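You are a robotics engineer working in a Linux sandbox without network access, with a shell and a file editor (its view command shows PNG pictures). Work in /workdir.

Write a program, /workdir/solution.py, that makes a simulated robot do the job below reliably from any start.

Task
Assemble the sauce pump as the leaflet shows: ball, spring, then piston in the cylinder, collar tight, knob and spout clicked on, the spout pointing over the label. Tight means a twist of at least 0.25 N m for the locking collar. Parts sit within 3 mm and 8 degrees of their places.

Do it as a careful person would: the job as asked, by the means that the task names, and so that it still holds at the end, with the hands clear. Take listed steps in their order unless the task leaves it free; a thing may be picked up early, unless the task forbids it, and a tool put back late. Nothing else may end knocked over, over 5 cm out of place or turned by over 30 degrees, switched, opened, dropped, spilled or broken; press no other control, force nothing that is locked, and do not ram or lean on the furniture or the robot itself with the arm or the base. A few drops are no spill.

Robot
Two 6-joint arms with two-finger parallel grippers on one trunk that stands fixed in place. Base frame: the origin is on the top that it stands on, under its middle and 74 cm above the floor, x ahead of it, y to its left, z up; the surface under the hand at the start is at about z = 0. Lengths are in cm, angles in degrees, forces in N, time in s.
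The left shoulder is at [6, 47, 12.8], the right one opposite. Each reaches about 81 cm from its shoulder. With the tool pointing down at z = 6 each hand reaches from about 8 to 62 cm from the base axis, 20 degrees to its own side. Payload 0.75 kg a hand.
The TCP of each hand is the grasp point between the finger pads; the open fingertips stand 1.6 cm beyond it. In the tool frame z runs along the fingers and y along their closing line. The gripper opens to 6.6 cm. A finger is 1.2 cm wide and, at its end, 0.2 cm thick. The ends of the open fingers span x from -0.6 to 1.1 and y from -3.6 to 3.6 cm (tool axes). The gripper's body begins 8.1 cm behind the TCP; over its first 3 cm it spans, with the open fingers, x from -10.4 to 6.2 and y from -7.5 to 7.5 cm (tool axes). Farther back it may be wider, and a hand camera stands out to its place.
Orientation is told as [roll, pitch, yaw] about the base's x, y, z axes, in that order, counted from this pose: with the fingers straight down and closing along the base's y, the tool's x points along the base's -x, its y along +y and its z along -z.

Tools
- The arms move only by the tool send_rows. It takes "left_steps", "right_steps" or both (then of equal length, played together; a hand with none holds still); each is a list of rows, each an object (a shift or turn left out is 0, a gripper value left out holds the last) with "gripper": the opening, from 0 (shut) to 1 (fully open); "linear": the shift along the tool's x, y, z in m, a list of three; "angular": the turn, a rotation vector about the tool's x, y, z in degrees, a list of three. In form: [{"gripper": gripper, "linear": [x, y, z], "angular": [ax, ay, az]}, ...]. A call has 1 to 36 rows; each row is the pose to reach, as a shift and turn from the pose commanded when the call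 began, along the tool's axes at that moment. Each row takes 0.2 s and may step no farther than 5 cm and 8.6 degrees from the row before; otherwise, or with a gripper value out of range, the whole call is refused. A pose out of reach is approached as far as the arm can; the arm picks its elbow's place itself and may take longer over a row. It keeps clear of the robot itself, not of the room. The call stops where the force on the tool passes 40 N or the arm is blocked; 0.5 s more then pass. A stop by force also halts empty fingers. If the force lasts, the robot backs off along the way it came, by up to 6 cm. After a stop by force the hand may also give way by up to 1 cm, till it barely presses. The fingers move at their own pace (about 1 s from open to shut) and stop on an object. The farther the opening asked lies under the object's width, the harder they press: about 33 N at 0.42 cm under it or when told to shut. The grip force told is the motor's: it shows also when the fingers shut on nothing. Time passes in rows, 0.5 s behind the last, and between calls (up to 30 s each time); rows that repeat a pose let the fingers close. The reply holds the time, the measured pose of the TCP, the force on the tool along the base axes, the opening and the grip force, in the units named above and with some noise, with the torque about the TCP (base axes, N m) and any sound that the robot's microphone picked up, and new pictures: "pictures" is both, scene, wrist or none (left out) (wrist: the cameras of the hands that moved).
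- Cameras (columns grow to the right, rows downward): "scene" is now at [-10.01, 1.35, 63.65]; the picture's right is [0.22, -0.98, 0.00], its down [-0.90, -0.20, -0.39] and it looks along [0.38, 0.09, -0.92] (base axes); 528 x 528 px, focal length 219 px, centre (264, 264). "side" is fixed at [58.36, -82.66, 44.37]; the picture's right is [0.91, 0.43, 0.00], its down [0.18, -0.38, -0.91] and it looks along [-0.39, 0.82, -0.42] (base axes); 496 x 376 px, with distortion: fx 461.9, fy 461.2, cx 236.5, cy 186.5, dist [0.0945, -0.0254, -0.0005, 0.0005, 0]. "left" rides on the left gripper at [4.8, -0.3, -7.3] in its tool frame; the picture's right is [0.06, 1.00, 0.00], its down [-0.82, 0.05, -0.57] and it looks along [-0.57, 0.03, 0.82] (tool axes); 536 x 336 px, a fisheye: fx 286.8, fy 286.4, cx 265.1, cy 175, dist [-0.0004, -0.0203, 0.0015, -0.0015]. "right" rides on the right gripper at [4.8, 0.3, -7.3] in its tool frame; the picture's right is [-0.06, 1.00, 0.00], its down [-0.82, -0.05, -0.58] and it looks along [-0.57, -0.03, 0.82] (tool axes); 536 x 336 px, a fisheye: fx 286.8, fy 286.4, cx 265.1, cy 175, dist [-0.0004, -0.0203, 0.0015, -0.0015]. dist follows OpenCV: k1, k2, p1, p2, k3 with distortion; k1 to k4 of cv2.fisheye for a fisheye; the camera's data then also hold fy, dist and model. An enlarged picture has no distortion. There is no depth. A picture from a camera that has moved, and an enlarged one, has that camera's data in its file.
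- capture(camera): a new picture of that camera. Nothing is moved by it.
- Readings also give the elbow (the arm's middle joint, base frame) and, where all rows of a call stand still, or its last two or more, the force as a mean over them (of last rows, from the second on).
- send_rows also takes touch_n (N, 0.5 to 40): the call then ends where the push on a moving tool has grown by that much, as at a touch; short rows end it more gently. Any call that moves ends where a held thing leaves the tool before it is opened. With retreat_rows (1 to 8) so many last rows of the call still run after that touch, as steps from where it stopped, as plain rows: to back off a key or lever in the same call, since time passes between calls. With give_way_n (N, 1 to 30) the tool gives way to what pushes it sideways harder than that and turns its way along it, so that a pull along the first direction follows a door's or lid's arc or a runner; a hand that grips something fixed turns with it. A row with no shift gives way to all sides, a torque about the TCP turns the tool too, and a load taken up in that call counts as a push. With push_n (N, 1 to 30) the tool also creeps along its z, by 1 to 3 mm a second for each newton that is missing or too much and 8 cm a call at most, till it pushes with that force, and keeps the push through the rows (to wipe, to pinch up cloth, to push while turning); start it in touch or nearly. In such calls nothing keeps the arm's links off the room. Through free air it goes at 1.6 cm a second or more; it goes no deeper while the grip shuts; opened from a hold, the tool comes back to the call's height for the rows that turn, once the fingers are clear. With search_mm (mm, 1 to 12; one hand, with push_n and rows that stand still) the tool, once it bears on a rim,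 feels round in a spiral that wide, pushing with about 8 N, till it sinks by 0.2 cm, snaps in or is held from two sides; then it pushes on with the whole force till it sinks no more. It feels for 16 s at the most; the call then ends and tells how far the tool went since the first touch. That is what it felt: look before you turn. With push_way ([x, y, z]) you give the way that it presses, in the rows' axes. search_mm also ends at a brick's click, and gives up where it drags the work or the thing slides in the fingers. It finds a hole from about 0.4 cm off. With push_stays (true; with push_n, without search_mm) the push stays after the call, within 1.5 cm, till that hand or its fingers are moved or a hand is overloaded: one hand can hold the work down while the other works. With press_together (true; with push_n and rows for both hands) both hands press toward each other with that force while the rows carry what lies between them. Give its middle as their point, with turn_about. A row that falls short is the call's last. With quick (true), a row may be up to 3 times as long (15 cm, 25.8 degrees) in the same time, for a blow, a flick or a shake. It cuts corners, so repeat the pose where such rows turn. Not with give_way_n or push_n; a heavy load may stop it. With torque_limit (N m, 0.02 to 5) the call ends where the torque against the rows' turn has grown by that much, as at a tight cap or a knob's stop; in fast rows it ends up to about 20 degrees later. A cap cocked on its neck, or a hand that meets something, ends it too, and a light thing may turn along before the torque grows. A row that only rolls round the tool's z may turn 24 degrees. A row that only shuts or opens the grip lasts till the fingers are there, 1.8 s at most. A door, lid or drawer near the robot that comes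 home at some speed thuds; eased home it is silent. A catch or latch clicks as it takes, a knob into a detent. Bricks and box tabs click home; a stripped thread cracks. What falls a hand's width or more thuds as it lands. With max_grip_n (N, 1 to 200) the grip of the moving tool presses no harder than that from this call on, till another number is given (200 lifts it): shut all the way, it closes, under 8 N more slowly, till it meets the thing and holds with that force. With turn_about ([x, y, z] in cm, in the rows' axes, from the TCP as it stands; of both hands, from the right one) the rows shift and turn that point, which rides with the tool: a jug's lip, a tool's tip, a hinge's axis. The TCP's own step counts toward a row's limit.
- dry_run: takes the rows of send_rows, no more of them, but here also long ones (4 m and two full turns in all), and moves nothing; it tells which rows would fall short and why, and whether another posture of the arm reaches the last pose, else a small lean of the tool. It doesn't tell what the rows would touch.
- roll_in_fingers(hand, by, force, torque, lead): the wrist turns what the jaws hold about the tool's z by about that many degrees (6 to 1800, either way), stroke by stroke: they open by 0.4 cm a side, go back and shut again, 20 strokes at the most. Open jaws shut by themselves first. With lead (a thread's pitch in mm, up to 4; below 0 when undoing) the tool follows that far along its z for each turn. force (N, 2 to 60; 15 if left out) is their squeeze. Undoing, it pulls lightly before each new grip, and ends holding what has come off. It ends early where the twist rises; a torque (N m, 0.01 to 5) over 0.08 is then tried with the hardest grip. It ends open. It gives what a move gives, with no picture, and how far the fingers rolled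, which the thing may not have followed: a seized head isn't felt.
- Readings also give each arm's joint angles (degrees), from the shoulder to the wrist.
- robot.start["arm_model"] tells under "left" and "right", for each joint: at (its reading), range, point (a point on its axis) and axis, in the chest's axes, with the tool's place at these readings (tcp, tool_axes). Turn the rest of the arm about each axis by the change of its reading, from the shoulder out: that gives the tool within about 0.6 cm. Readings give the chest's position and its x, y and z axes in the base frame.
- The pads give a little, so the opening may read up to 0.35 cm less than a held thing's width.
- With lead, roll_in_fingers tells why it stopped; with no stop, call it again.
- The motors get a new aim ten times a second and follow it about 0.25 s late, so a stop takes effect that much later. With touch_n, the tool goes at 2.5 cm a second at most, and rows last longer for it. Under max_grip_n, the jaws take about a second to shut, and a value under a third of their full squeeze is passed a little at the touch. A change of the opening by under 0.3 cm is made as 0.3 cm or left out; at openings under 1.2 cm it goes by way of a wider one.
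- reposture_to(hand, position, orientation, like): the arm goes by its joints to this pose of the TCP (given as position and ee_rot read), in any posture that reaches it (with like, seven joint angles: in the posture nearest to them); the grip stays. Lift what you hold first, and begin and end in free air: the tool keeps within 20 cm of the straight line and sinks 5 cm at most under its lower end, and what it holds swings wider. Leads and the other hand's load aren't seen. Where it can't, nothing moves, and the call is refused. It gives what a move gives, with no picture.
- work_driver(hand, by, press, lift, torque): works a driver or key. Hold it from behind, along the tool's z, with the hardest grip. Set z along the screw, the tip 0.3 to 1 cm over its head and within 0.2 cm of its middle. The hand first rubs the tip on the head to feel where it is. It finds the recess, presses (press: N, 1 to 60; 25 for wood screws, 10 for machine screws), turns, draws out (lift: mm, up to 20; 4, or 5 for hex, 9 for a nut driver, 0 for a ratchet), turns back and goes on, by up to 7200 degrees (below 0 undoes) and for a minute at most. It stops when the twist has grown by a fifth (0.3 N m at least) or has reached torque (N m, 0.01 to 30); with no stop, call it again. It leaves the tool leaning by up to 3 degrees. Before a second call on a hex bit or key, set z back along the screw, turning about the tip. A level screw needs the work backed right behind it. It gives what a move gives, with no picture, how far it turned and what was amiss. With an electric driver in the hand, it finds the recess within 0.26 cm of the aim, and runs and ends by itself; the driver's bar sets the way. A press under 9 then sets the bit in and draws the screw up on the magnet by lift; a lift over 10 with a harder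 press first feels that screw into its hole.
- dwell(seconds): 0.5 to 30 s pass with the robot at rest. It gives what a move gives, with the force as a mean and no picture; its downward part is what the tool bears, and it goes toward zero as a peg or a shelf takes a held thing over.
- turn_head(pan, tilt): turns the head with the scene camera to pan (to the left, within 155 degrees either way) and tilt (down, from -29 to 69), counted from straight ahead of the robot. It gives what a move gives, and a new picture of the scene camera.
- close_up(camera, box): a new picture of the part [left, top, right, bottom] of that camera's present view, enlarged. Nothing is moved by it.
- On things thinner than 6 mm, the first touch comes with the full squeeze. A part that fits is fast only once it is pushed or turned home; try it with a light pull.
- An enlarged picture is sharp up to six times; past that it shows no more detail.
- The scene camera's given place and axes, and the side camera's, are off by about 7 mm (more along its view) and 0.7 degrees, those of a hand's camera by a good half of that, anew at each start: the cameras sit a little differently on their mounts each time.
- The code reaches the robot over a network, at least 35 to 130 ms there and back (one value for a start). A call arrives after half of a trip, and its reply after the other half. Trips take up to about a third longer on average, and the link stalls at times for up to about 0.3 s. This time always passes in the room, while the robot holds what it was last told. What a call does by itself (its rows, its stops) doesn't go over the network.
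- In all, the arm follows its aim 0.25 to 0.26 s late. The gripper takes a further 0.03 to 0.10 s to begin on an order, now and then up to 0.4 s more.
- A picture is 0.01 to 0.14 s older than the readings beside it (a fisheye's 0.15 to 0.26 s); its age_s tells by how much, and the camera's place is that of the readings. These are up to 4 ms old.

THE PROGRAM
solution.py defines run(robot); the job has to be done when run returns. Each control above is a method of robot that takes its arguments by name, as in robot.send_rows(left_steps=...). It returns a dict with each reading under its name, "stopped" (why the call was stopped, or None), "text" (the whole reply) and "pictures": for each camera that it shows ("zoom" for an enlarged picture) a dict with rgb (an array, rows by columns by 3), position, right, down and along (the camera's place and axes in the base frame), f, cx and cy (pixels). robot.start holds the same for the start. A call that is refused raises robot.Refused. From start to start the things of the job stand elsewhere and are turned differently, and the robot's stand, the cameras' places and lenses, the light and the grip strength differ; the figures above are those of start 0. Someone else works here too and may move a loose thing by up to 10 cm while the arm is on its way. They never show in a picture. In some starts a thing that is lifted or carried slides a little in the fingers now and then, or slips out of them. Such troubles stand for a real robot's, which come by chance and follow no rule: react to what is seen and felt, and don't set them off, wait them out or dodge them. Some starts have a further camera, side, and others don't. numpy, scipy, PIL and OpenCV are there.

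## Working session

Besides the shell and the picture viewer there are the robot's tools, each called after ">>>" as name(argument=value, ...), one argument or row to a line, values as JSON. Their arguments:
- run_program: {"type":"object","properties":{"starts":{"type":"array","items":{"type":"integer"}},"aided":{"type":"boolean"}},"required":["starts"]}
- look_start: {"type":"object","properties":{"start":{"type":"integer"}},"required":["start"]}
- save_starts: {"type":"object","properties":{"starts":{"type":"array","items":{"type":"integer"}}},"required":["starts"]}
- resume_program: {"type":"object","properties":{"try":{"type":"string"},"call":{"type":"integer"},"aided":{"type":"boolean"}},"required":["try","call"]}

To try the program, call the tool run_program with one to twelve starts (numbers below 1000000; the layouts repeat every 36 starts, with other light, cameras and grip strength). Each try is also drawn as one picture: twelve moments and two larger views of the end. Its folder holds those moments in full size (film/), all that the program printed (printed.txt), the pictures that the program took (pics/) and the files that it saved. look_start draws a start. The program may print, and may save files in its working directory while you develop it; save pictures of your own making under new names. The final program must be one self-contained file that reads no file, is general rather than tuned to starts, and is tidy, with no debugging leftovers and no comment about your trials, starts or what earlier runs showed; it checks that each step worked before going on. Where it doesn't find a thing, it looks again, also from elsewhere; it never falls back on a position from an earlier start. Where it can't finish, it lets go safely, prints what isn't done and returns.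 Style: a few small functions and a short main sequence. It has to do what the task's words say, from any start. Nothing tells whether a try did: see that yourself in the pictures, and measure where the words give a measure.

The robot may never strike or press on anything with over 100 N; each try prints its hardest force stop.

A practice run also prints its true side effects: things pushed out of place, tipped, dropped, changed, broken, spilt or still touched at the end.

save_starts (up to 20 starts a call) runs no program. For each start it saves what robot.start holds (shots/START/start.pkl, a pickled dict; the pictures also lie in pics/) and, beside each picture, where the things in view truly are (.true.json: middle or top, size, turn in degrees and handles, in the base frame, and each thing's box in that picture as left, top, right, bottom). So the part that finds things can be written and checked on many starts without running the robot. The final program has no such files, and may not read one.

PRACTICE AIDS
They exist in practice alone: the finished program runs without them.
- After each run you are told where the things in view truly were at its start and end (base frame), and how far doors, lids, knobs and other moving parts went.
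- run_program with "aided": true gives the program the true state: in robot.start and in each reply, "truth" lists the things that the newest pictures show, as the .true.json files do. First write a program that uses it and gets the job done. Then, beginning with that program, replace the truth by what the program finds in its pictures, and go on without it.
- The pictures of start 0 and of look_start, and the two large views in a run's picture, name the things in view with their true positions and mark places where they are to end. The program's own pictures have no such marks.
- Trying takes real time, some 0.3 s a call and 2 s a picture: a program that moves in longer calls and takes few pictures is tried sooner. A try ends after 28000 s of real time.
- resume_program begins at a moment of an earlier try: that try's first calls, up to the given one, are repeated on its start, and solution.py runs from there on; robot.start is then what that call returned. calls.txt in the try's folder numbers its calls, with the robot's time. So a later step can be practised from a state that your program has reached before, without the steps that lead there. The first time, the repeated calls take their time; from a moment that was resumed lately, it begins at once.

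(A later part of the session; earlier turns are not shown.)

```bash
cd /workdir; cat src/45_survey.py src/50_plan.py; cat fake.py feas.py
```

```text
# ---------------------------------------------------------------- surveying the table


def overview(bench):
    """The head camera's view of the table, put together from enlarged parts, and the robot's own parts in it."""
    for arm in bench.arms:
        bench.park(arm)
    if bench.head is None:
        picture = bench.robot.turn_head(pan=0, tilt=60)["pictures"]["scene"]
        bench.head, bench.tile = Body("head", [], camera_pose(picture)), len(picture["rgb"]) // 4
    tiles = [[bench.robot.close_up(camera="scene", box=[bench.tile * k for k in (c, r, c + 1, r + 1)])["pictures"]["zoom"]
              for c in range(4)] for r in (1, 2)]
    picture = dict(tiles[0][0], rgb=np.vstack([np.hstack([tile["rgb"] for tile in row]) for row in tiles]))
    links = [[arm.shoulder] + [T[:3, 3] for T in arm.chain(arm.q)] for arm in bench.arms]
    return Finder(View(picture, bench.head, np.eye(4)), bench.fixtures + [Body("arm", [Tube(path, 4.5)], np.eye(4)) for path in links])


def locate(bench, finder, name, thorough):
    """The thing as the finder sees it: where it was last, else anywhere."""
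    known = bench.things.get(name)
    last = known.T if known else bench["rack"].T @ frame(DIMPLE) if name == "ball" and "rack" in bench.things else None
    best = thing(name) if last is None else finder.rate(name, last, spread([0.4, 0.4, 0.04], [0.3, 0.3, 2]))
    if best.score > 0.8 * SURE:
        return best
    for tilt in (*LOOKS[name][1], None) if thorough and name in SMALL else LOOKS[name][1]:
        if best.score < SURE + 0.15 * (name == "spout"):
            found = finder.find(name, tilt, known.p[2] if known and known.parent else 0)
            best = found if found.score > best.score * (1.2 if tilt is None else 1) else best
    return best


def settle(bench, found):
    """Takes over where a thing was found.  A part of the pump takes the whole pump along."""
    known = bench.things.setdefault(found.name, found)
    if known in bench.pump():
        shift = offset(known.T, found.T)
        yaw = wrap(yaw_of(found.T) - yaw_of(known.T), 360 if known.name == "lid" else 180)
        if np.hypot(*shift[:2]) > 1 or abs(yaw) > 4:
            bench["stand"].T = nudged(bench["stand"].T, [*shift[:2], 0, 0, 0, yaw])
    else:
        known.T, known.spread, known.score = found.T, ON_TABLE if found.spread[3, 3] < 1 else found.spread, found.score


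def survey(bench):
    """Finds the pump and all loose things with the head camera.  What is not seen is taken to be where it was."""
    first, finder = bench.head is None, overview(bench)
    built = [body.name for body in bench.pump()]
    top = next((name for name in ("lid", "jar") if name in built), "stand")
    wanted = {top, *LOOKS.keys() - built} - {arm.load.name for arm in bench.arms if arm.load}
    for names, least in ((LARGE, SURE), (LARGE, LIKELY), (ROUND, SURE), (SMALL[::-1], LIKELY)):
        if first and names is ROUND and bench.things:
            finder = level_head(bench, finder)
        for name in filter(wanted.__contains__, names):
            found = locate(bench, finder, name, least == LIKELY)
            if found.score > least:
                wanted.remove(name)
                settle(bench, found)
                for body in bench.pump() if name == top else [bench[name]]:
                    finder.explain(body)


def level_head(bench, finder):
    """Corrects the head camera's pose, so that the things found so far stand flat on the table."""
    things, bench.head.spread = list(bench.things.values()), spread(0.9, 0.7)
    for body in things:
        body.spread = spread([1, 1, 0.04], [0.2, 0.2, 2])
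    fit([finder.view], things)
    for body in things:
        body.spread = ON_TABLE
    bench.head.spread = None
    return Finder(finder.view, finder.known)


def seek(bench, name):
    """Looks for a thing with the hands' cameras: behind what hides the table from the head, then all over it."""
    behind = [body.p * [1, 1, 0] + 10 * unit((body.p - bench.head.p) * [1, 1, 0]) for body in bench.around() if body.name in ("stand", "jar")]
    for site in behind + [np.array([x, y, 0.0]) for y in (-40, -15, 15, 40) for x in (18, 45)]:
        arm = approach(bench, [arm for arm in bench.arms if not arm.load], site, slanted(0, 15, 30), 30)
        if arm:
            view = arm.view(site + 20 * AXES)
            found = locate(bench, Finder(view, [*bench.around(), arm.hand]), name, False)
            if found.score > SURE:
                return settle(bench, found)
    raise Trouble(f"the {name} is not to be found")

# ---------------------------------------------------------------- choosing grips and places

ANY_WAY, TILTS = range(0, 360, 15), range(-90, 91, 10)


def grips(point, width, opening, depth, azimuths=ANY_WAY, tilts=TILTS, axes=None):
    """Ways to take a part: the pads meet it at `point`, `depth` behind the fingertips."""
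    return frame(point, axes) @ postures(azimuths, tilts) @ frame((-0.2, 0, depth - 1.6)), width, opening


def wall_grips(x, y, z):
    return grips((x, y, z), 0.3, 2.6, 0.8, (90, 270) if abs(y) <= CORE[1] else (0, 180), range(-50, 51, 10))


def spout_grips(*args, **options):
    """Those grips that leave the rest of the spout alone."""
    G, width, opening = grips(*args, **options)
    spout, filling = thing("spout"), np.vstack([hand_balls(width), hand_balls(opening)])
    return G[[np.min(spout.gap(apply(T, filling[:, :3])) - filling[:, 3]) > -0.03 for T in G]], width, opening


GRIPS = {
    "jar": [wall_grips(*point, 7.9) for point in ((4.85, 0), (-4.85, 0), (0, 6.65), (0, -6.65))],
    "lid": [grips((*NECK, 2.2), 3.74, 5.8, 0.8, tilts=range(-60, 61, 10))],
    "cylinder": [grips((0, 0, 10.25), 3.6, 5.6, 0.55)],
    "ball": [grips((0, 0, 0.8), 1.6, 3.2, 0.35, tilts=range(-70, 71, 10))],
    "spring": [grips((0, 0, 4.0), 1.94, 3.8, 0.6)],
    "piston": [grips((0, 0, 6.8), 0.98, 3.4, 0.9)],
    "collar": [grips((0, 0, 1.6), 5.0, 6.6, 0.9)],
    "knob": [grips((0, 0, 1.8), 4.0, 6.0, 0.8)],
    "spout": [spout_grips((0, 0, 2.1), 1.88, 3.3, 0.5, tilts=range(-125, 126, 10)),
              spout_grips((0, 0, 4.0), 1.06, 2.4, 0.35, tilts=range(-120, 121, 15)),
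              spout_grips((0, -2.8, 5.9), 1.06, 2.6, 0.3, tilts=(-120, -105, -90, -75, -60, 60, 75, 90, 105, 120), axes=turn(x=90))],
}
FORCES = {"spring": 10, "ball": 15}

# part: its host, its place in the host's frame, how high above that it starts to enter and is let go, its possible turns
SEATS = {
    "jar": ("stand", (0, 0, 1.4), 7.1, 0.3, (0, 180)),
    "lid": ("jar", (0, 0, 7.97), 0.63, 0, (0,)),
    "cylinder": ("lid", (*NECK, -6.53), 9.6, 0.2, ANY_WAY),
    "ball": ("cylinder", (0, 0, 0.4), 10.45, 10.25, ANY_WAY),
    "spring": ("cylinder", (0, 0, 2.4), 8.4, 5.3, ANY_WAY),
    "piston": ("cylinder", (0, 0, 7.2), 3.6, 0, ANY_WAY),
    "collar": ("cylinder", (0, 0, 8.57), 6.4, 0.8, ANY_WAY),
    "knob": ("piston", (0, 0, 6.8), 1.0, 0, ANY_WAY),
    "spout": ("lid", (*PORT, 0.7), 1.2, 0.15, range(-135, 136, 15)),
}


def crowding(room, least):
    return np.where(room > least, 4 * np.exp(least - np.maximum(room, least)), np.inf)


def back(distance):
    return frame((0, 0, -distance))


def seats(bench, name):
    """The poses that the part may have in its place."""
    host, place, *_, turns = SEATS[name]
    poses = about(2, yaw_of(bench["stand"].T) + np.array(turns, float))
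    if name == "ball":
        poses = np.array([frame(0.8 * UP) @ a @ about(1, tilt) @ b @ back(0.8) for tilt in (0, 25, 50) for a in poses[::2] for b in poses[::2]])
    return frame(apply(bench[host].T, place)) @ poses


def awkwardness(arm, T, *others):
    """The cost of working with the hand at the poses T, and of passing through the others."""
    return np.maximum.reduce([arm.strain(pose) for pose in (T, *others)]) + 4 * (1 + T[..., 2, 2]) + 40 * T[..., 2, 1] ** 2


def plan(bench, part, goals, rise, dues=0, ways=None):
    """The cost of taking the part to one of the goals (each with its dues), the best arm and grip for it, and that goal."""
    best, things = (np.inf, None, None, None), bench.around(part)
    for arm, (G, width, opening) in itertools.product(bench.arms, ways or GRIPS[part.name]):
        T = part.T @ G
        taking = awkwardness(arm, T, T @ back(6), raised(T, 5)) + 2 * np.maximum(T[:, 2, 0], 0) + 3 * (part.name == "spout" and width < 1.5)
        some = np.flatnonzero((taking < best[0]) & (T[:, 2, 2] < -0.2))
        if len(some):
            taking[some] += crowding(np.minimum(*[arm.room(T[some] @ back(d), things, opening) for d in (0, 2.5)]), 0.1)
            some = some[taking[some] < best[0]]
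            ends = goals[None] @ G[some, None]
            cost = (taking[some, None] + awkwardness(arm, ends, raised(ends, rise + 2.5)) + dues).ravel()
            k, cost = cheapest(cost, lambda few: crowding(arm.room(ends.reshape(-1, 4, 4)[few], things, (width + opening) / 2), -0.1), best[0])
            if k is not None:
                best = (cost, arm, (G[some[k // len(goals)]], width, opening), goals[k % len(goals)])
    return best


def plan_seat(bench, part):
    _, _, entry, low, _ = SEATS[part.name]
    return plan(bench, part, raised(seats(bench, part.name), low), entry - low)


def free_places(bench, part):
    """Poses in which the part could rest at free places on the table."""
    hull, others, sites = part.hull(), bench.around(part), []
    grid = np.array([(x, y, 1.0) for x in range(14, 50, 3) for y in range(-39, 40, 3)])
    room = np.min([np.minimum(other.gap(grid), 20) for other in others], 0) - np.linalg.norm(np.ptp(hull[:, :2], axis=0)) / 2.4
    for k in np.argsort(np.abs(grid[:, 1]) + np.abs(grid[:, 0] - 28) - 4 * np.minimum(room, 7)):
        if room[k] > 3.5 and len(sites) < 8 and all(np.linalg.norm(grid[k] - site) > 8 for site in sites):
            sites.append(grid[k] - UP)
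    tilts = LOOKS[part.name][1] if part.name == "spout" or part.T[2, 2] < 0.9 else (0,)
    turns = [turn(z=yaw) @ turn(y=tilt) for tilt in tilts if tilt != 180 for yaw in range(0, 360, 30 if tilt or part.name in LARGE else 360)]
    return np.array([frame(site) @ resting(hull, R) for site in sites for R in turns]).reshape(-1, 4, 4)


def plan_stopover(bench, part):
    """A plan to set the part down where it can be gripped anew for its seat."""
    poses, here, dues = free_places(bench, part), part.local, []
    yaws = about(2, np.arange(0, 360, 45) if part.name in ROUND else np.zeros(1))
    for T in poses:
        part.T = T
        dues.append(min(plan_seat(bench, part)[0], 40))
    part.local = here
    return plan(bench, part, (poses[:, None] @ yaws).reshape(-1, 4, 4), 2, np.repeat(dues, len(yaws)))


def stand_cost(bench, T, fetchers):
    """How badly the arms get at the pump when its stand is at each of the poses T."""
    def cost(point, hands, heights, arms=bench.arms):
        poses = T[:, None] @ frame((*point, 0)) @ hands
        return np.min([awkwardness(arm, *[raised(poses, z) for z in heights]).min(1) for arm in arms], 0)

    upright = postures(range(0, 360, 90), (0,))
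    spout = about(2, np.arange(-75, 76, 15) - 45 * np.sign(bench["spout"].T[2, 0] if "spout" in bench.things else 1)) @ about(2, -90) @ postures((0,), (-50,))
    return (2 * cost(NECK, upright, (13, 22)) + cost(PORT, upright, (15, 22)) + cost(NECK, postures(range(0, 360, 30), (-40, -20, 0, 20)), (14, 19), fetchers)
            + np.minimum(cost(PORT, spout, (12, 17)), 12))


def plan_shift(bench):
    """The shift of the stand that brings it within easy reach of the arms; zero where it stands well enough."""
    stand = bench["stand"]
    fetchers = [min(bench.arms, key=lambda arm: np.linalg.norm(arm.shoulder - bench["ball"].p))]
    shifts = np.array([(0.0, 0, 0)] + [d * turn(z=a)[:, 0] for d in (3, 4.5, 6, 8, 10, 13, 16, 20, 24) for a in range(0, 360, 10)])
    length = np.linalg.norm(shifts, axis=1)
    cost = stand_cost(bench, np.array([frame(shift) @ stand.T for shift in shifts]), fetchers) + 0.25 * length + 2 * (length > 0)
    rim, others = apply(stand.T, MODELS["stand"][0].ring(2.05, 0.5, 40)[0]), bench.around(*bench.pump())

    def crowd(shift):
        gaps = np.array([[min(other.gap(rim + share * shift).min(), 9) for other in others] for share in np.linspace(0, 1, 9)])
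        return np.inf if np.any(gaps < np.minimum(gaps[0] - 0.2, 1.5)) else np.sum(np.maximum(np.minimum(gaps[0], 6) - gaps[-1], 0)) / 2

    k = cheapest(cost, lambda some: np.array([crowd(shift) for shift in shifts[some]]))[0]
    return shifts[k or 0]
# offline stand-in for the robot: serves a saved mosaic, for testing survey() and the planners
from dev import *
import dev, tr, time
HALF=dict(stand=4.25,jar=4.3,lid=1.55,cylinder=5.4,ball=0.8,spring=2.4,piston=3.9,collar=1.4,knob=1.35,leaflet=13.2)
class Fake:
    Refused=RuntimeError
    def __init__(s,start,d=None): s.start=pickle.load(open(f'/workdir/shots/{start%36}/start.pkl','rb')); s.d=d; s.k=0
    def dec(s,p): return dict(p,rgb=cv2.imdecode(p['rgb'],1))
    def turn_head(s,**k): return dict(pictures=dict(scene=s.dec(s.d['scene'])))
    def close_up(s,**k): s.k+=1; return dict(pictures=dict(zoom=s.dec(s.d['tiles'][(s.k-1)%8])))
def parked(start,d=None):
    b=Bench(Fake(start,d))
    for a in b.arms: a.place(a.chain(np.array([25.0*a.side,-10,95,0,95,0]))[2])
    return b
def truths(s): return {NAMES[k]:t for k,t in tr.truth(s%36).items() if k in NAMES}
def true_bench(s):
    b=parked(s); odd=pickle.load(open('/workdir/odd.pkl','rb')) if os.path.exists('/workdir/odd.pkl') else {}
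    for n,t in truths(s).items():
        c=np.array(t['centre'],float)
        if n=='spout': R=turn(z=t['yaw']+180)@turn(y=-t['tilt']); T=frame(c-R@[0,-2.9,3.25],R); T=odd.get(s%36,raised(T,-apply(T,thing(n).hull())[:,2].min()))
        else: T=frame(c*[1,1,0]+(2*UP if n=='ball' else 0),turn(z=t['yaw']))
        b.things[n]=thing(n,T)
        if n=='ball': b.things['rack']=thing('rack',frame(c*[1,1,0]+[0,0.5,0],turn(z=-90)))
    return b
from fake import *
def one(s):
    b=true_bench(s); t0=time.process_time(); sh=plan_shift(b); c0=stand_cost(b,b['stand'].T[None],b.arms[1:])[0]; b['stand'].T=frame(sh)@b['stand'].T
    o=f'{s:2d} st{(b["stand"].p-sh)[:2].round()} {c0:.0f} shift{sh[:2].round()} {stand_cost(b,b["stand"].T[None],b.arms[1:])[0]:.0f} | '
    for n in SEATS:
        p=b[n]; c,arm,g,goal=plan_seat(b,p); x=''
        for k in range(2):
            if c>25:
                c,arm,g,goal=plan_stopover(b,p)
                if arm is None: x+='STUCK'; break
                x+=f'{arm.name[0]}{c:.0f}w{g[1]:.0f}>'; p.T=goal; c,arm,g,goal=plan_seat(b,p)
        if x or c>9: o+=f'{n[:3]} {x}'+(f'{arm.name[0]}{c:.0f}t{angle((goal@g[0])[:3,2],-UP):.0f}w{g[1]:.0f}' if arm else f'NONE')+' '
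        p.parent=b[SEATS[n][0]]; p.T=seats(b,n)[0]
    return o+f'{time.process_time()-t0:.0f}s'
if __name__=='__main__':
    from multiprocessing import Pool
    print([len(g[0]) for g in GRIPS['spout']])
    for o in Pool(2).imap(one,[int(a) for a in sys.argv[1:]] or range(36)): print(o,flush=True)
```

```bash
cd /workdir; cat src_v1/60_steps_old.py; cat exp/dbg.py; cat exp/common.py
```

```text
# ---------------------------------------------------------------- handling the parts

ANY_WAY, TILTS = range(0, 360, 15), range(-80, 81, 10)


def grips(point, width, opening, depth, azimuths=ANY_WAY, tilts=TILTS):
    """Ways to take a part: the pads meet it at `point`, `depth` behind the fingertips."""
    return [(G, width, opening) for G in frame(point) @ postures(azimuths, tilts) @ frame((-0.2, 0, depth - 1.6))]


GRIPS = {
    "jar": [g for point, azimuth in (((4.85, 0), 90), ((-4.85, 0), 90), ((0, 6.65), 0), ((0, -6.65), 0))
            for g in grips((*point, 7.9), 0.3, 2.6, 0.8, (azimuth, azimuth + 180), range(-40, 41, 10))],
    "lid": grips((*NECK, 2.2), 3.74, 5.8, 0.8, tilts=range(-50, 51, 10)),
    "cylinder": grips((0, 0, 10.25), 3.6, 5.6, 0.55),
    "ball": grips((0, 0, 0.8), 1.6, 3.2, 0.35),
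    "spring": grips((0, 0, 4.0), 1.94, 3.8, 0.6),
    "piston": grips((0, 0, 6.8), 0.98, 3.4, 0.9),
    "collar": grips((0, 0, 1.6), 5.0, 6.6, 0.9),
    "knob": grips((0, 0, 1.8), 4.0, 6.0, 0.8),
}
FORCES = {"spring": 10, "ball": 15}

# part: its host, its place in the host's frame, how high above that it starts to enter and is let go, its possible turns
SEATS = {
    "jar": ("stand", (0, 0, 1.4), 7.1, 0.3, (0, 180)),
    "lid": ("jar", (0, 0, 7.97), 0.63, 0, (0,)),
    "cylinder": ("lid", (*NECK, -6.53), 9.6, 0.2, ANY_WAY),
    "ball": ("cylinder", (0, 0, 0.4), 10.45, 10.25, ANY_WAY),
    "spring": ("cylinder", (0, 0, 2.4), 8.4, 5.3, ANY_WAY),
    "piston": ("cylinder", (0, 0, 7.2), 3.6, 0, ANY_WAY),
    "collar": ("cylinder", (0, 0, 8.57), 6.4, 0.8, ANY_WAY),
    "knob": ("piston", (0, 0, 6.8), 1.0, 0, ANY_WAY),
}


def crowding(room, least):
    return np.where(room > least, 4 * np.exp(least - np.maximum(room, least)), np.inf)


def back(distance):
    return frame((0, 0, -distance))


def seats(bench, name):
    """The poses that the part may have in its place."""
    host, place, *_, turns = SEATS[name]
    return frame(apply(bench[host].T, place)) @ about(2, yaw_of(bench["stand"].T) + np.array(turns, float))


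def plan(bench, part, goals, rise):
    """The arm and the grip with which the part is best taken to one of the goals."""
    G, widths, openings = (np.array(column) for column in zip(*GRIPS[part.name]))
    best = (np.inf, None, None)
    for arm in bench.arms:
        T, ends = part.T @ G, goals[None] @ G[:, None]
        taking = np.maximum.reduce([arm.strain(T), arm.strain(T @ back(6)), arm.strain(raised(T, 5))])
        taking += 4 * (1 + T[:, 2, 2]) + 2 * np.maximum(T[:, 2, 0], 0) + 40 * T[:, 2, 1] ** 2
        for opening in set(openings):
            some = np.isfinite(taking) & (openings == opening)
            if some.any():
                taking[some] += crowding(np.minimum(*[arm.room(T[some] @ back(d), bench.around(part), opening) for d in (0, 2.5)]), 0.15)
        cost = (taking[:, None] + np.maximum(arm.strain(ends), arm.strain(raised(ends, rise + 2.5))) + 4 * (1 + ends[..., 2, 2])).ravel()
        k, cost = cheapest(cost, lambda some: crowding(arm.room(ends.reshape(-1, 4, 4)[some], bench.around(part), widths.max()), -0.1))
        if cost < best[0]:
            best = (cost, arm, GRIPS[part.name][k // len(goals)])
    return best[1:]


def pick(bench, arm, part, grip):
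    G, width, opening = grip
    bench.travel(arm, part.T @ G @ back(6))
    arm.grip(opening)
    part.spread = ON_TABLE + spread([0.6, 0.6, 0], 0)
    if not look(bench, arm, [part], margin=2):
        raise Trouble(f"the {part.name} is not where it was")
    part.spread = ON_TABLE
    arm.move(part.T @ G @ back(2.8), 0.2)
    if not look(bench, arm, [part]):
        raise Trouble(f"the {part.name} is not where it was")
    for distance in (1.6, 0.8):
        arm.move(part.T @ G @ back(distance), 0.1, 1)
    sink(arm, part.T @ G)
    if abs(arm.grip(0, FORCES.get(part.name, 200)) - width + 0.15) > 0.35:
        raise Trouble(f"the fingers missed the {part.name}")
    T = part.T
    part.parent, arm.load = arm.hand, part
    part.T = T
    arm.move(raised(arm.hand.T, 4))


def held(arm):
    """The held part, as a group to look at."""
    arm.load.spread = spread([0.15, 0.08, 0.15], [1, 3, 1], arm.hand.T[:3, :3])
    return [arm.load]


def sink(arm, T, press=0.8):
    """Lowers the hand to T, or till it is commanded `press` below what stops it.  Returns how far it stays above T."""
    lost, left = 0.0, arm.hand.p[2] - T[2, 3]
    while left > 0.12 and lost < press:
        step = np.clip(left / 2, 0.25, 1.0)
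        arm.follow(arm.line(raised(T, left - step)))
        was, left = left, arm.hand.p[2] - T[2, 3]
        lost = max(lost + step - (was - left), 0)
    return left


def release(bench, arm, opening, host):
    part = arm.load
    arm.grip(opening)
    T, part.parent, arm.load = part.T, host, None
    part.T, part.spread = T, spread(0.05, 0.4)


def lineage(body):
    return [] if body is None else [body] + lineage(body.parent)


def insert(bench, arm, part, host=None):
    """Lowers the held part into its place.  Returns how far it stays above the height at which it is to be let go."""
    name, _, entry, low, _ = SEATS[part.name]
    hosts = lineage(bench[host or name])
    goals = raised(seats(bench, part.name), low) @ inv(part.local)
    cost = np.maximum(arm.strain(goals), arm.strain(raised(goals, entry - low + 2.5)))
    k = cheapest(cost, lambda some: crowding(arm.room(goals[some], bench.around(), arm.width), -0.8))[0]
    if k is None:
        raise Trouble(f"the {part.name} sits badly in the fingers")

    def goal(height):
        return raised(seats(bench, part.name)[k], height) @ inv(part.local)

    ring = part.hull()
    ring = apply(raised(seats(bench, part.name)[k], entry), ring[ring[:, 2] < ring[:, 2].min() + 1])
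    bench.travel(arm, lookout(bench, arm, goal(entry + 2.5), hosts[:2], ring))
    if not look(bench, arm, hosts, held(arm)):
        raise Trouble(f"the {part.name} or the {name} is not to be seen")
    arm.move(raised(goal(entry + 2.5), max(arm.hand.p[2] - goal(entry + 2.5)[2, 3], 0) / 2), 0.3)
    arm.move(goal(entry + 2.0), 0.2)
    sink(arm, goal(entry + 1.0))
    look(bench, arm, held(arm) + hosts)
    while arm.room(goal(low)[None], bench.around())[0] < 0 and low < entry - 0.3:
        low += 0.1
    arm.move(goal(entry + 0.6), 0.08, 3, part.local[:3, 3])
    return sink(arm, goal(low), 0.6)

import pickle, time, os, sys, traceback
np.set_printoptions(precision=2,suppress=True,linewidth=170)
TN={'sauce pump stand':'stand','sauce jar':'jar','pump lid':'lid','pump cylinder':'cylinder','valve ball':'ball','pump spring':'spring','pump piston':'piston','locking collar':'collar','plunger knob':'knob','pump spout':'spout','leaflet':'leaflet'}
class Spy:
    def __init__(s,robot): s.r=robot; s.start=robot.start; s.Refused=robot.Refused; s.truth={}; s.n=0; s.pics=0; s.eat(robot.start); s.last=robot.start
    def eat(s,r):
        for t in r.get('truth') or []:
            if t['name'] in TN: s.truth[TN[t['name']]]=t
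    def __getattr__(s,k):
        f=getattr(s.r,k)
        def g(**kw):
            r=f(**kw); s.n+=1; s.pics+=len(r.get('pictures') or {})
            if r.get('pictures'): s.eat(r)
            if 'clock' in r: s.last=r
            odd={a:b for a,b in r.items() if not(a.startswith(('left','right','chest','head')) or a in('text','clock','truth','pictures','arm_model','taken') or 'times;' in a or a.startswith(('stops so','stopped in'))) and b is not None}
            if odd: print('   !',s.n,k,odd)
            return r
        return g
HALF=dict(stand=4.25,jar=4.3,lid=1.55,cylinder=5.4,ball=0.8,spring=2.4,piston=3.9,collar=1.4,knob=1.35)
def centre(b): return apply(b.T,(0,-2.9,3.25) if b.name=='spout' else (0,0,HALF.get(b.name,0)))
LOOKS=[]
_look=look; _fit=fit; LAST={}
def fit(views,bodies,others=(),reach=0.6):
    r=_fit(views,bodies,others,reach)
    LAST['fit']=(views,bodies,[v.trace(b,[*bodies,*others])[1] for v in views[:1] for b in bodies]); return r
def snapshot(arm):
    return dict(q=arm.q.copy(),error=arm.error.copy(),cover=arm.cover.copy())
def look(bench,arm,*groups,**kw):
    h0=arm.hand.T.copy(); t0=time.process_time(); bodies=[b for g in groups for b in g]
    pre=strip(bench); pre.pop('start'); pre['arms']=None; pre['hands']={a.name:(a.hand.T.copy(),a.width) for a in bench.arms}; LAST.clear(); hs=arm.doubt()
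    r=_look(bench,arm,*groups,**kw); k=len(LOOKS); LOOKS.append(1)
    if not LAST: print(' look',k,'nothing in view'); return r
    v=LAST['fit'][0][0]; pic=dict(v.picture); pic['rgb']=cv2.imencode('.png',v.rgb)[1]
    pickle.dump(dict(pre=pre,arm=arm.name,pic=pic,local=v.local,doubt=hs,groups=[[b.name for b in g] for g in groups],truth=dict(bench.robot.truth),ok=bool(r),kw=kw),open(f'look{k:03d}.pkl','wb'))
    views,bs,U=LAST['fit']; im=views[0].rgb.copy()
    for j,uv in enumerate(U):
        for u in uv: cv2.circle(im,tuple(np.rint(u*16).astype(int).tolist()),8,[(255,0,255),(255,255,0),(0,255,255),(255,128,0)][j%4],-1,cv2.LINE_AA,4)
    cv2.imwrite(f'look{k:03d}.jpg',im[...,::-1],[1,90])
    tr=bench.robot.truth
    print(f' look{k} #{bench.robot.n} {arm.name[0]} {"ok" if r else "FAIL"} hand{offset(h0,arm.hand.T)} {time.process_time()-t0:.1f}s',' '.join(f'{b.name}:{b.match:.2f}/{b.seen}'+(f'{centre(b)-tr[b.name]["centre"]} t{angle(b.T[:3,2],UP):.0f}/{tr[b.name]["tilt"]}' if b.name in tr else '') for b in bodies))
    return r
def from_truth(bench):
    for n,t in bench.robot.truth.items():
        c=np.array(t['centre'],float)
        if n=='leaflet': bench.fixtures.append(Body(n,[Block([(x,y,z) for x in(-21,21) for y,z in((-9.7,0),(9.7,0),(4.5,26.5),(9.7,26.5))])],frame(c*[1,1,0],turn(z=t['yaw'])))); continue
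        if n=='spout': R=turn(z=t['yaw']+180)@turn(y=-t['tilt']); T=frame(c-R@[0,-2.9,3.25],R)
        else: T=frame(c-HALF[n]*UP,turn(z=t['yaw']))
        bench.things[n]=Body(n,MODELS[n],T,ON_TABLE,step=0.25 if n in('stand','jar','lid') else 0.15)
        if n=='ball': bench.things['rack']=Body('rack',MODELS['rack'],frame(c*[1,1,0],turn(z=-90)),ON_TABLE,step=0.3)
def save(bench,tag):
    r=bench.robot; bench.robot=None
    for a in bench.arms: a.robot=None
    pickle.dump(strip(bench),open(f'ck_{tag}.pkl','wb')); bench.robot=r
    for a in bench.arms: a.robot=r
    print('== checkpoint',tag,'call',r.n,'pics',r.pics,'clock',r.last['clock'],'cpu',round(time.process_time()))
def strip(bench):
    nm=lambda b: None if b is None else next((a.name for a in bench.arms if a.hand is b),b.name)
    return dict(things={n:(b.local,b.spread,nm(b.parent),b.step) for n,b in bench.things.items()},fixtures=[(b.name,b.T) for b in bench.fixtures],
      arms=[dict(error=a.error,cover=a.cover,way=a.way,lens_shift=a.lens_shift,lens=a.lens,mount=a.mount,shoulder=a.shoulder,links=a.links,load=nm(a.load),limits=a.limits) for a in bench.arms],start=START.get('s'))
START={}
def restore(robot,path):
    d=pickle.load(open(path,'rb')); now=robot.start; robot.start=d['start']; START['s']=d['start']; bench=Bench(robot)
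    for n,(T,sp,par,step) in d['things'].items(): bench.things[n]=Body(n,MODELS[n],T,sp,step=step)
    look_up={**bench.things,**{a.name:a.hand for a in bench.arms},None:None}
    for n,(T,sp,par,step) in d['things'].items(): bench[n].parent=look_up[par]
    for n,T in d['fixtures']:
        if n=='leaflet': bench.fixtures.append(Body(n,[Block([(x,y,z) for x in(-21,21) for y,z in((-9.7,0),(9.7,0),(4.5,26.5),(9.7,26.5))])],T))
    for a,s in zip(bench.arms,d['arms']): a.__dict__.update(s); a.load=look_up[s['load']]; a.q=None; a.note(now)
    return bench
_send=Arm.send; VERB=[False]
MV=open('moves.txt','w')
def torques(arm):
    r=arm.reply; F=np.array(r[arm.name+'_ft_force']); M=np.array(r[arm.name+'_ft_torque']); e,w,t=arm.chain(arm.q); ax=e[:3,1]
    return np.array([(np.cross((t[:3,3]-p)/100,F)+M)@a for p,a in ((arm.shoulder,UP),(arm.shoulder,ax),(e[:3,3],ax))])
def send(self,path,**o):
    T=self.true(path[-1]); q0=self.q; r=_send(self,path,**o)
    line=f'    #{self.robot.n} {self.name[0]} {sys._getframe(2).f_code.co_name} rows{len(path)} miss{offset(T,self.hand.T)} z{self.hand.p[2]:.2f} F{r[self.name+"_ft_force"]} tau{torques(self)} ask{(path[-1]-q0)[:3]} got{(self.q-q0)[:3]} w{self.width}'
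    print(line,file=MV,flush=True)
    if VERB[0]: print(line)
    return r
Arm.send=send
def refind(bench,n):
    for a in bench.arms: bench.park(a)
    bench.robot.turn_head(pan=0,tilt=60); keep=dict(bench.things); fx=list(bench.fixtures); from_truth(bench); keep[n]=bench[n]; bench.things=keep; bench.fixtures=fx
def tr(bench,*ns): print('   truth',{k:(v['centre'],v['yaw'],v['tilt']) for k,v in bench.robot.truth.items() if k in ns})
def get(bench,n):
    for attempt in range(3):
        part=bench[n]; t0=time.process_time(); _,_,entry,low,_=SEATS[n]
        arm,grip=plan(bench,part,raised(seats(bench,n),low),entry-low); print('==',n,arm.name,'tilt',angle(grip[0][:3,2],-UP),grip[0][2,0].round(2),arm.aim(part.T@grip[0]),time.process_time()-t0)
        try: pick(bench,arm,part,grip); return arm,grip
        except Trouble as e: print(e); refind(bench,n)
def do(bench,n):
    robot=bench.robot; arm,grip=get(bench,n); part=bench[n]; host=bench[SEATS[n][0]]
    print('width',arm.width,'in hand',offset(part.local,inv(grip[0]))); print('left',insert(bench,arm,part),robot.n)
    release(bench,arm,grip[2],host); arm.move(arm.hand.T@back(5))
    if n in ('ball','spring'):
        part.T=seats(bench,n)[0]; bench.travel(arm,viewpoint(bench,arm,apply(host.T,(0,0,10.8)),UP,14)[0]); look(bench,arm,lineage(host))
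    else:
        part.T=raised(part.T,seats(bench,n)[0][2,3]-part.p[2]); part.spread=spread(0.25,2.5); look(bench,arm,lineage(part)); print('   seat',part.local[:3,3]-SEATS[n][1],angle(part.local[:3,2],UP))
    part.spread=spread(0.05,0.4); tr(bench,n,'stand')
    save(bench,n)
def begin(robot):
    robot=Spy(robot); START['s']=robot.start
    bench=Bench(robot)
    for a in bench.arms: look_at_fingers(a); print(a.name,a.lens_shift)
    for a in bench.arms: bench.park(a)
    robot.turn_head(pan=0,tilt=60); from_truth(bench)
    for a in bench.arms: get_bearings(bench,a); print(a.error)
    save(bench,'cal'); return bench
def push(arm,n,rows=3,**o):
    p0=arm.hand.T.copy(); t0=arm.reply['clock']
    r=arm.note(arm.robot.send_rows(**{arm.name+'_steps':[{'linear':[0,0,0]}]*rows},push_n=n,push_way=(arm.hand.T[:3,:3].T@-UP).tolist(),**o))
    print('  push',n,rows,offset(p0,arm.hand.T),'z',arm.hand.p[2].round(2),'F',r[arm.name+'_ft_force'],r.get(arm.name+'_mean force'),torques(arm),round(r['clock']-t0,1),r['stopped']); return r
def renew(bench,names):
    for n in names:
        b=bench[n]; b.parent=bench[SEATS[n][0]]; b.local=frame(SEATS[n][1],turn(z=round(yaw_of(b.local)/180)*180 if n in('jar','lid') else 0)); b.spread=spread([0.05,0.05,0.02],[0.1,0.1,0.4])
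    bench['lid'].spread=spread([0.2,0.2,0.02],[0.1,0.1,2])
    for a in bench.arms[::-1]:
        a.cover=a.cover+np.eye(13)*0.3**2
        bench.travel(a,viewpoint(bench,a,bench['lid'].p,UP,27)[0]); look(bench,a,lineage(bench['lid'])+[bench[n] for n in names if n in('collar','piston','knob')],margin=2)
    bench['lid'].spread=spread([0.05,0.05,0.02],[0.1,0.1,0.4])
```

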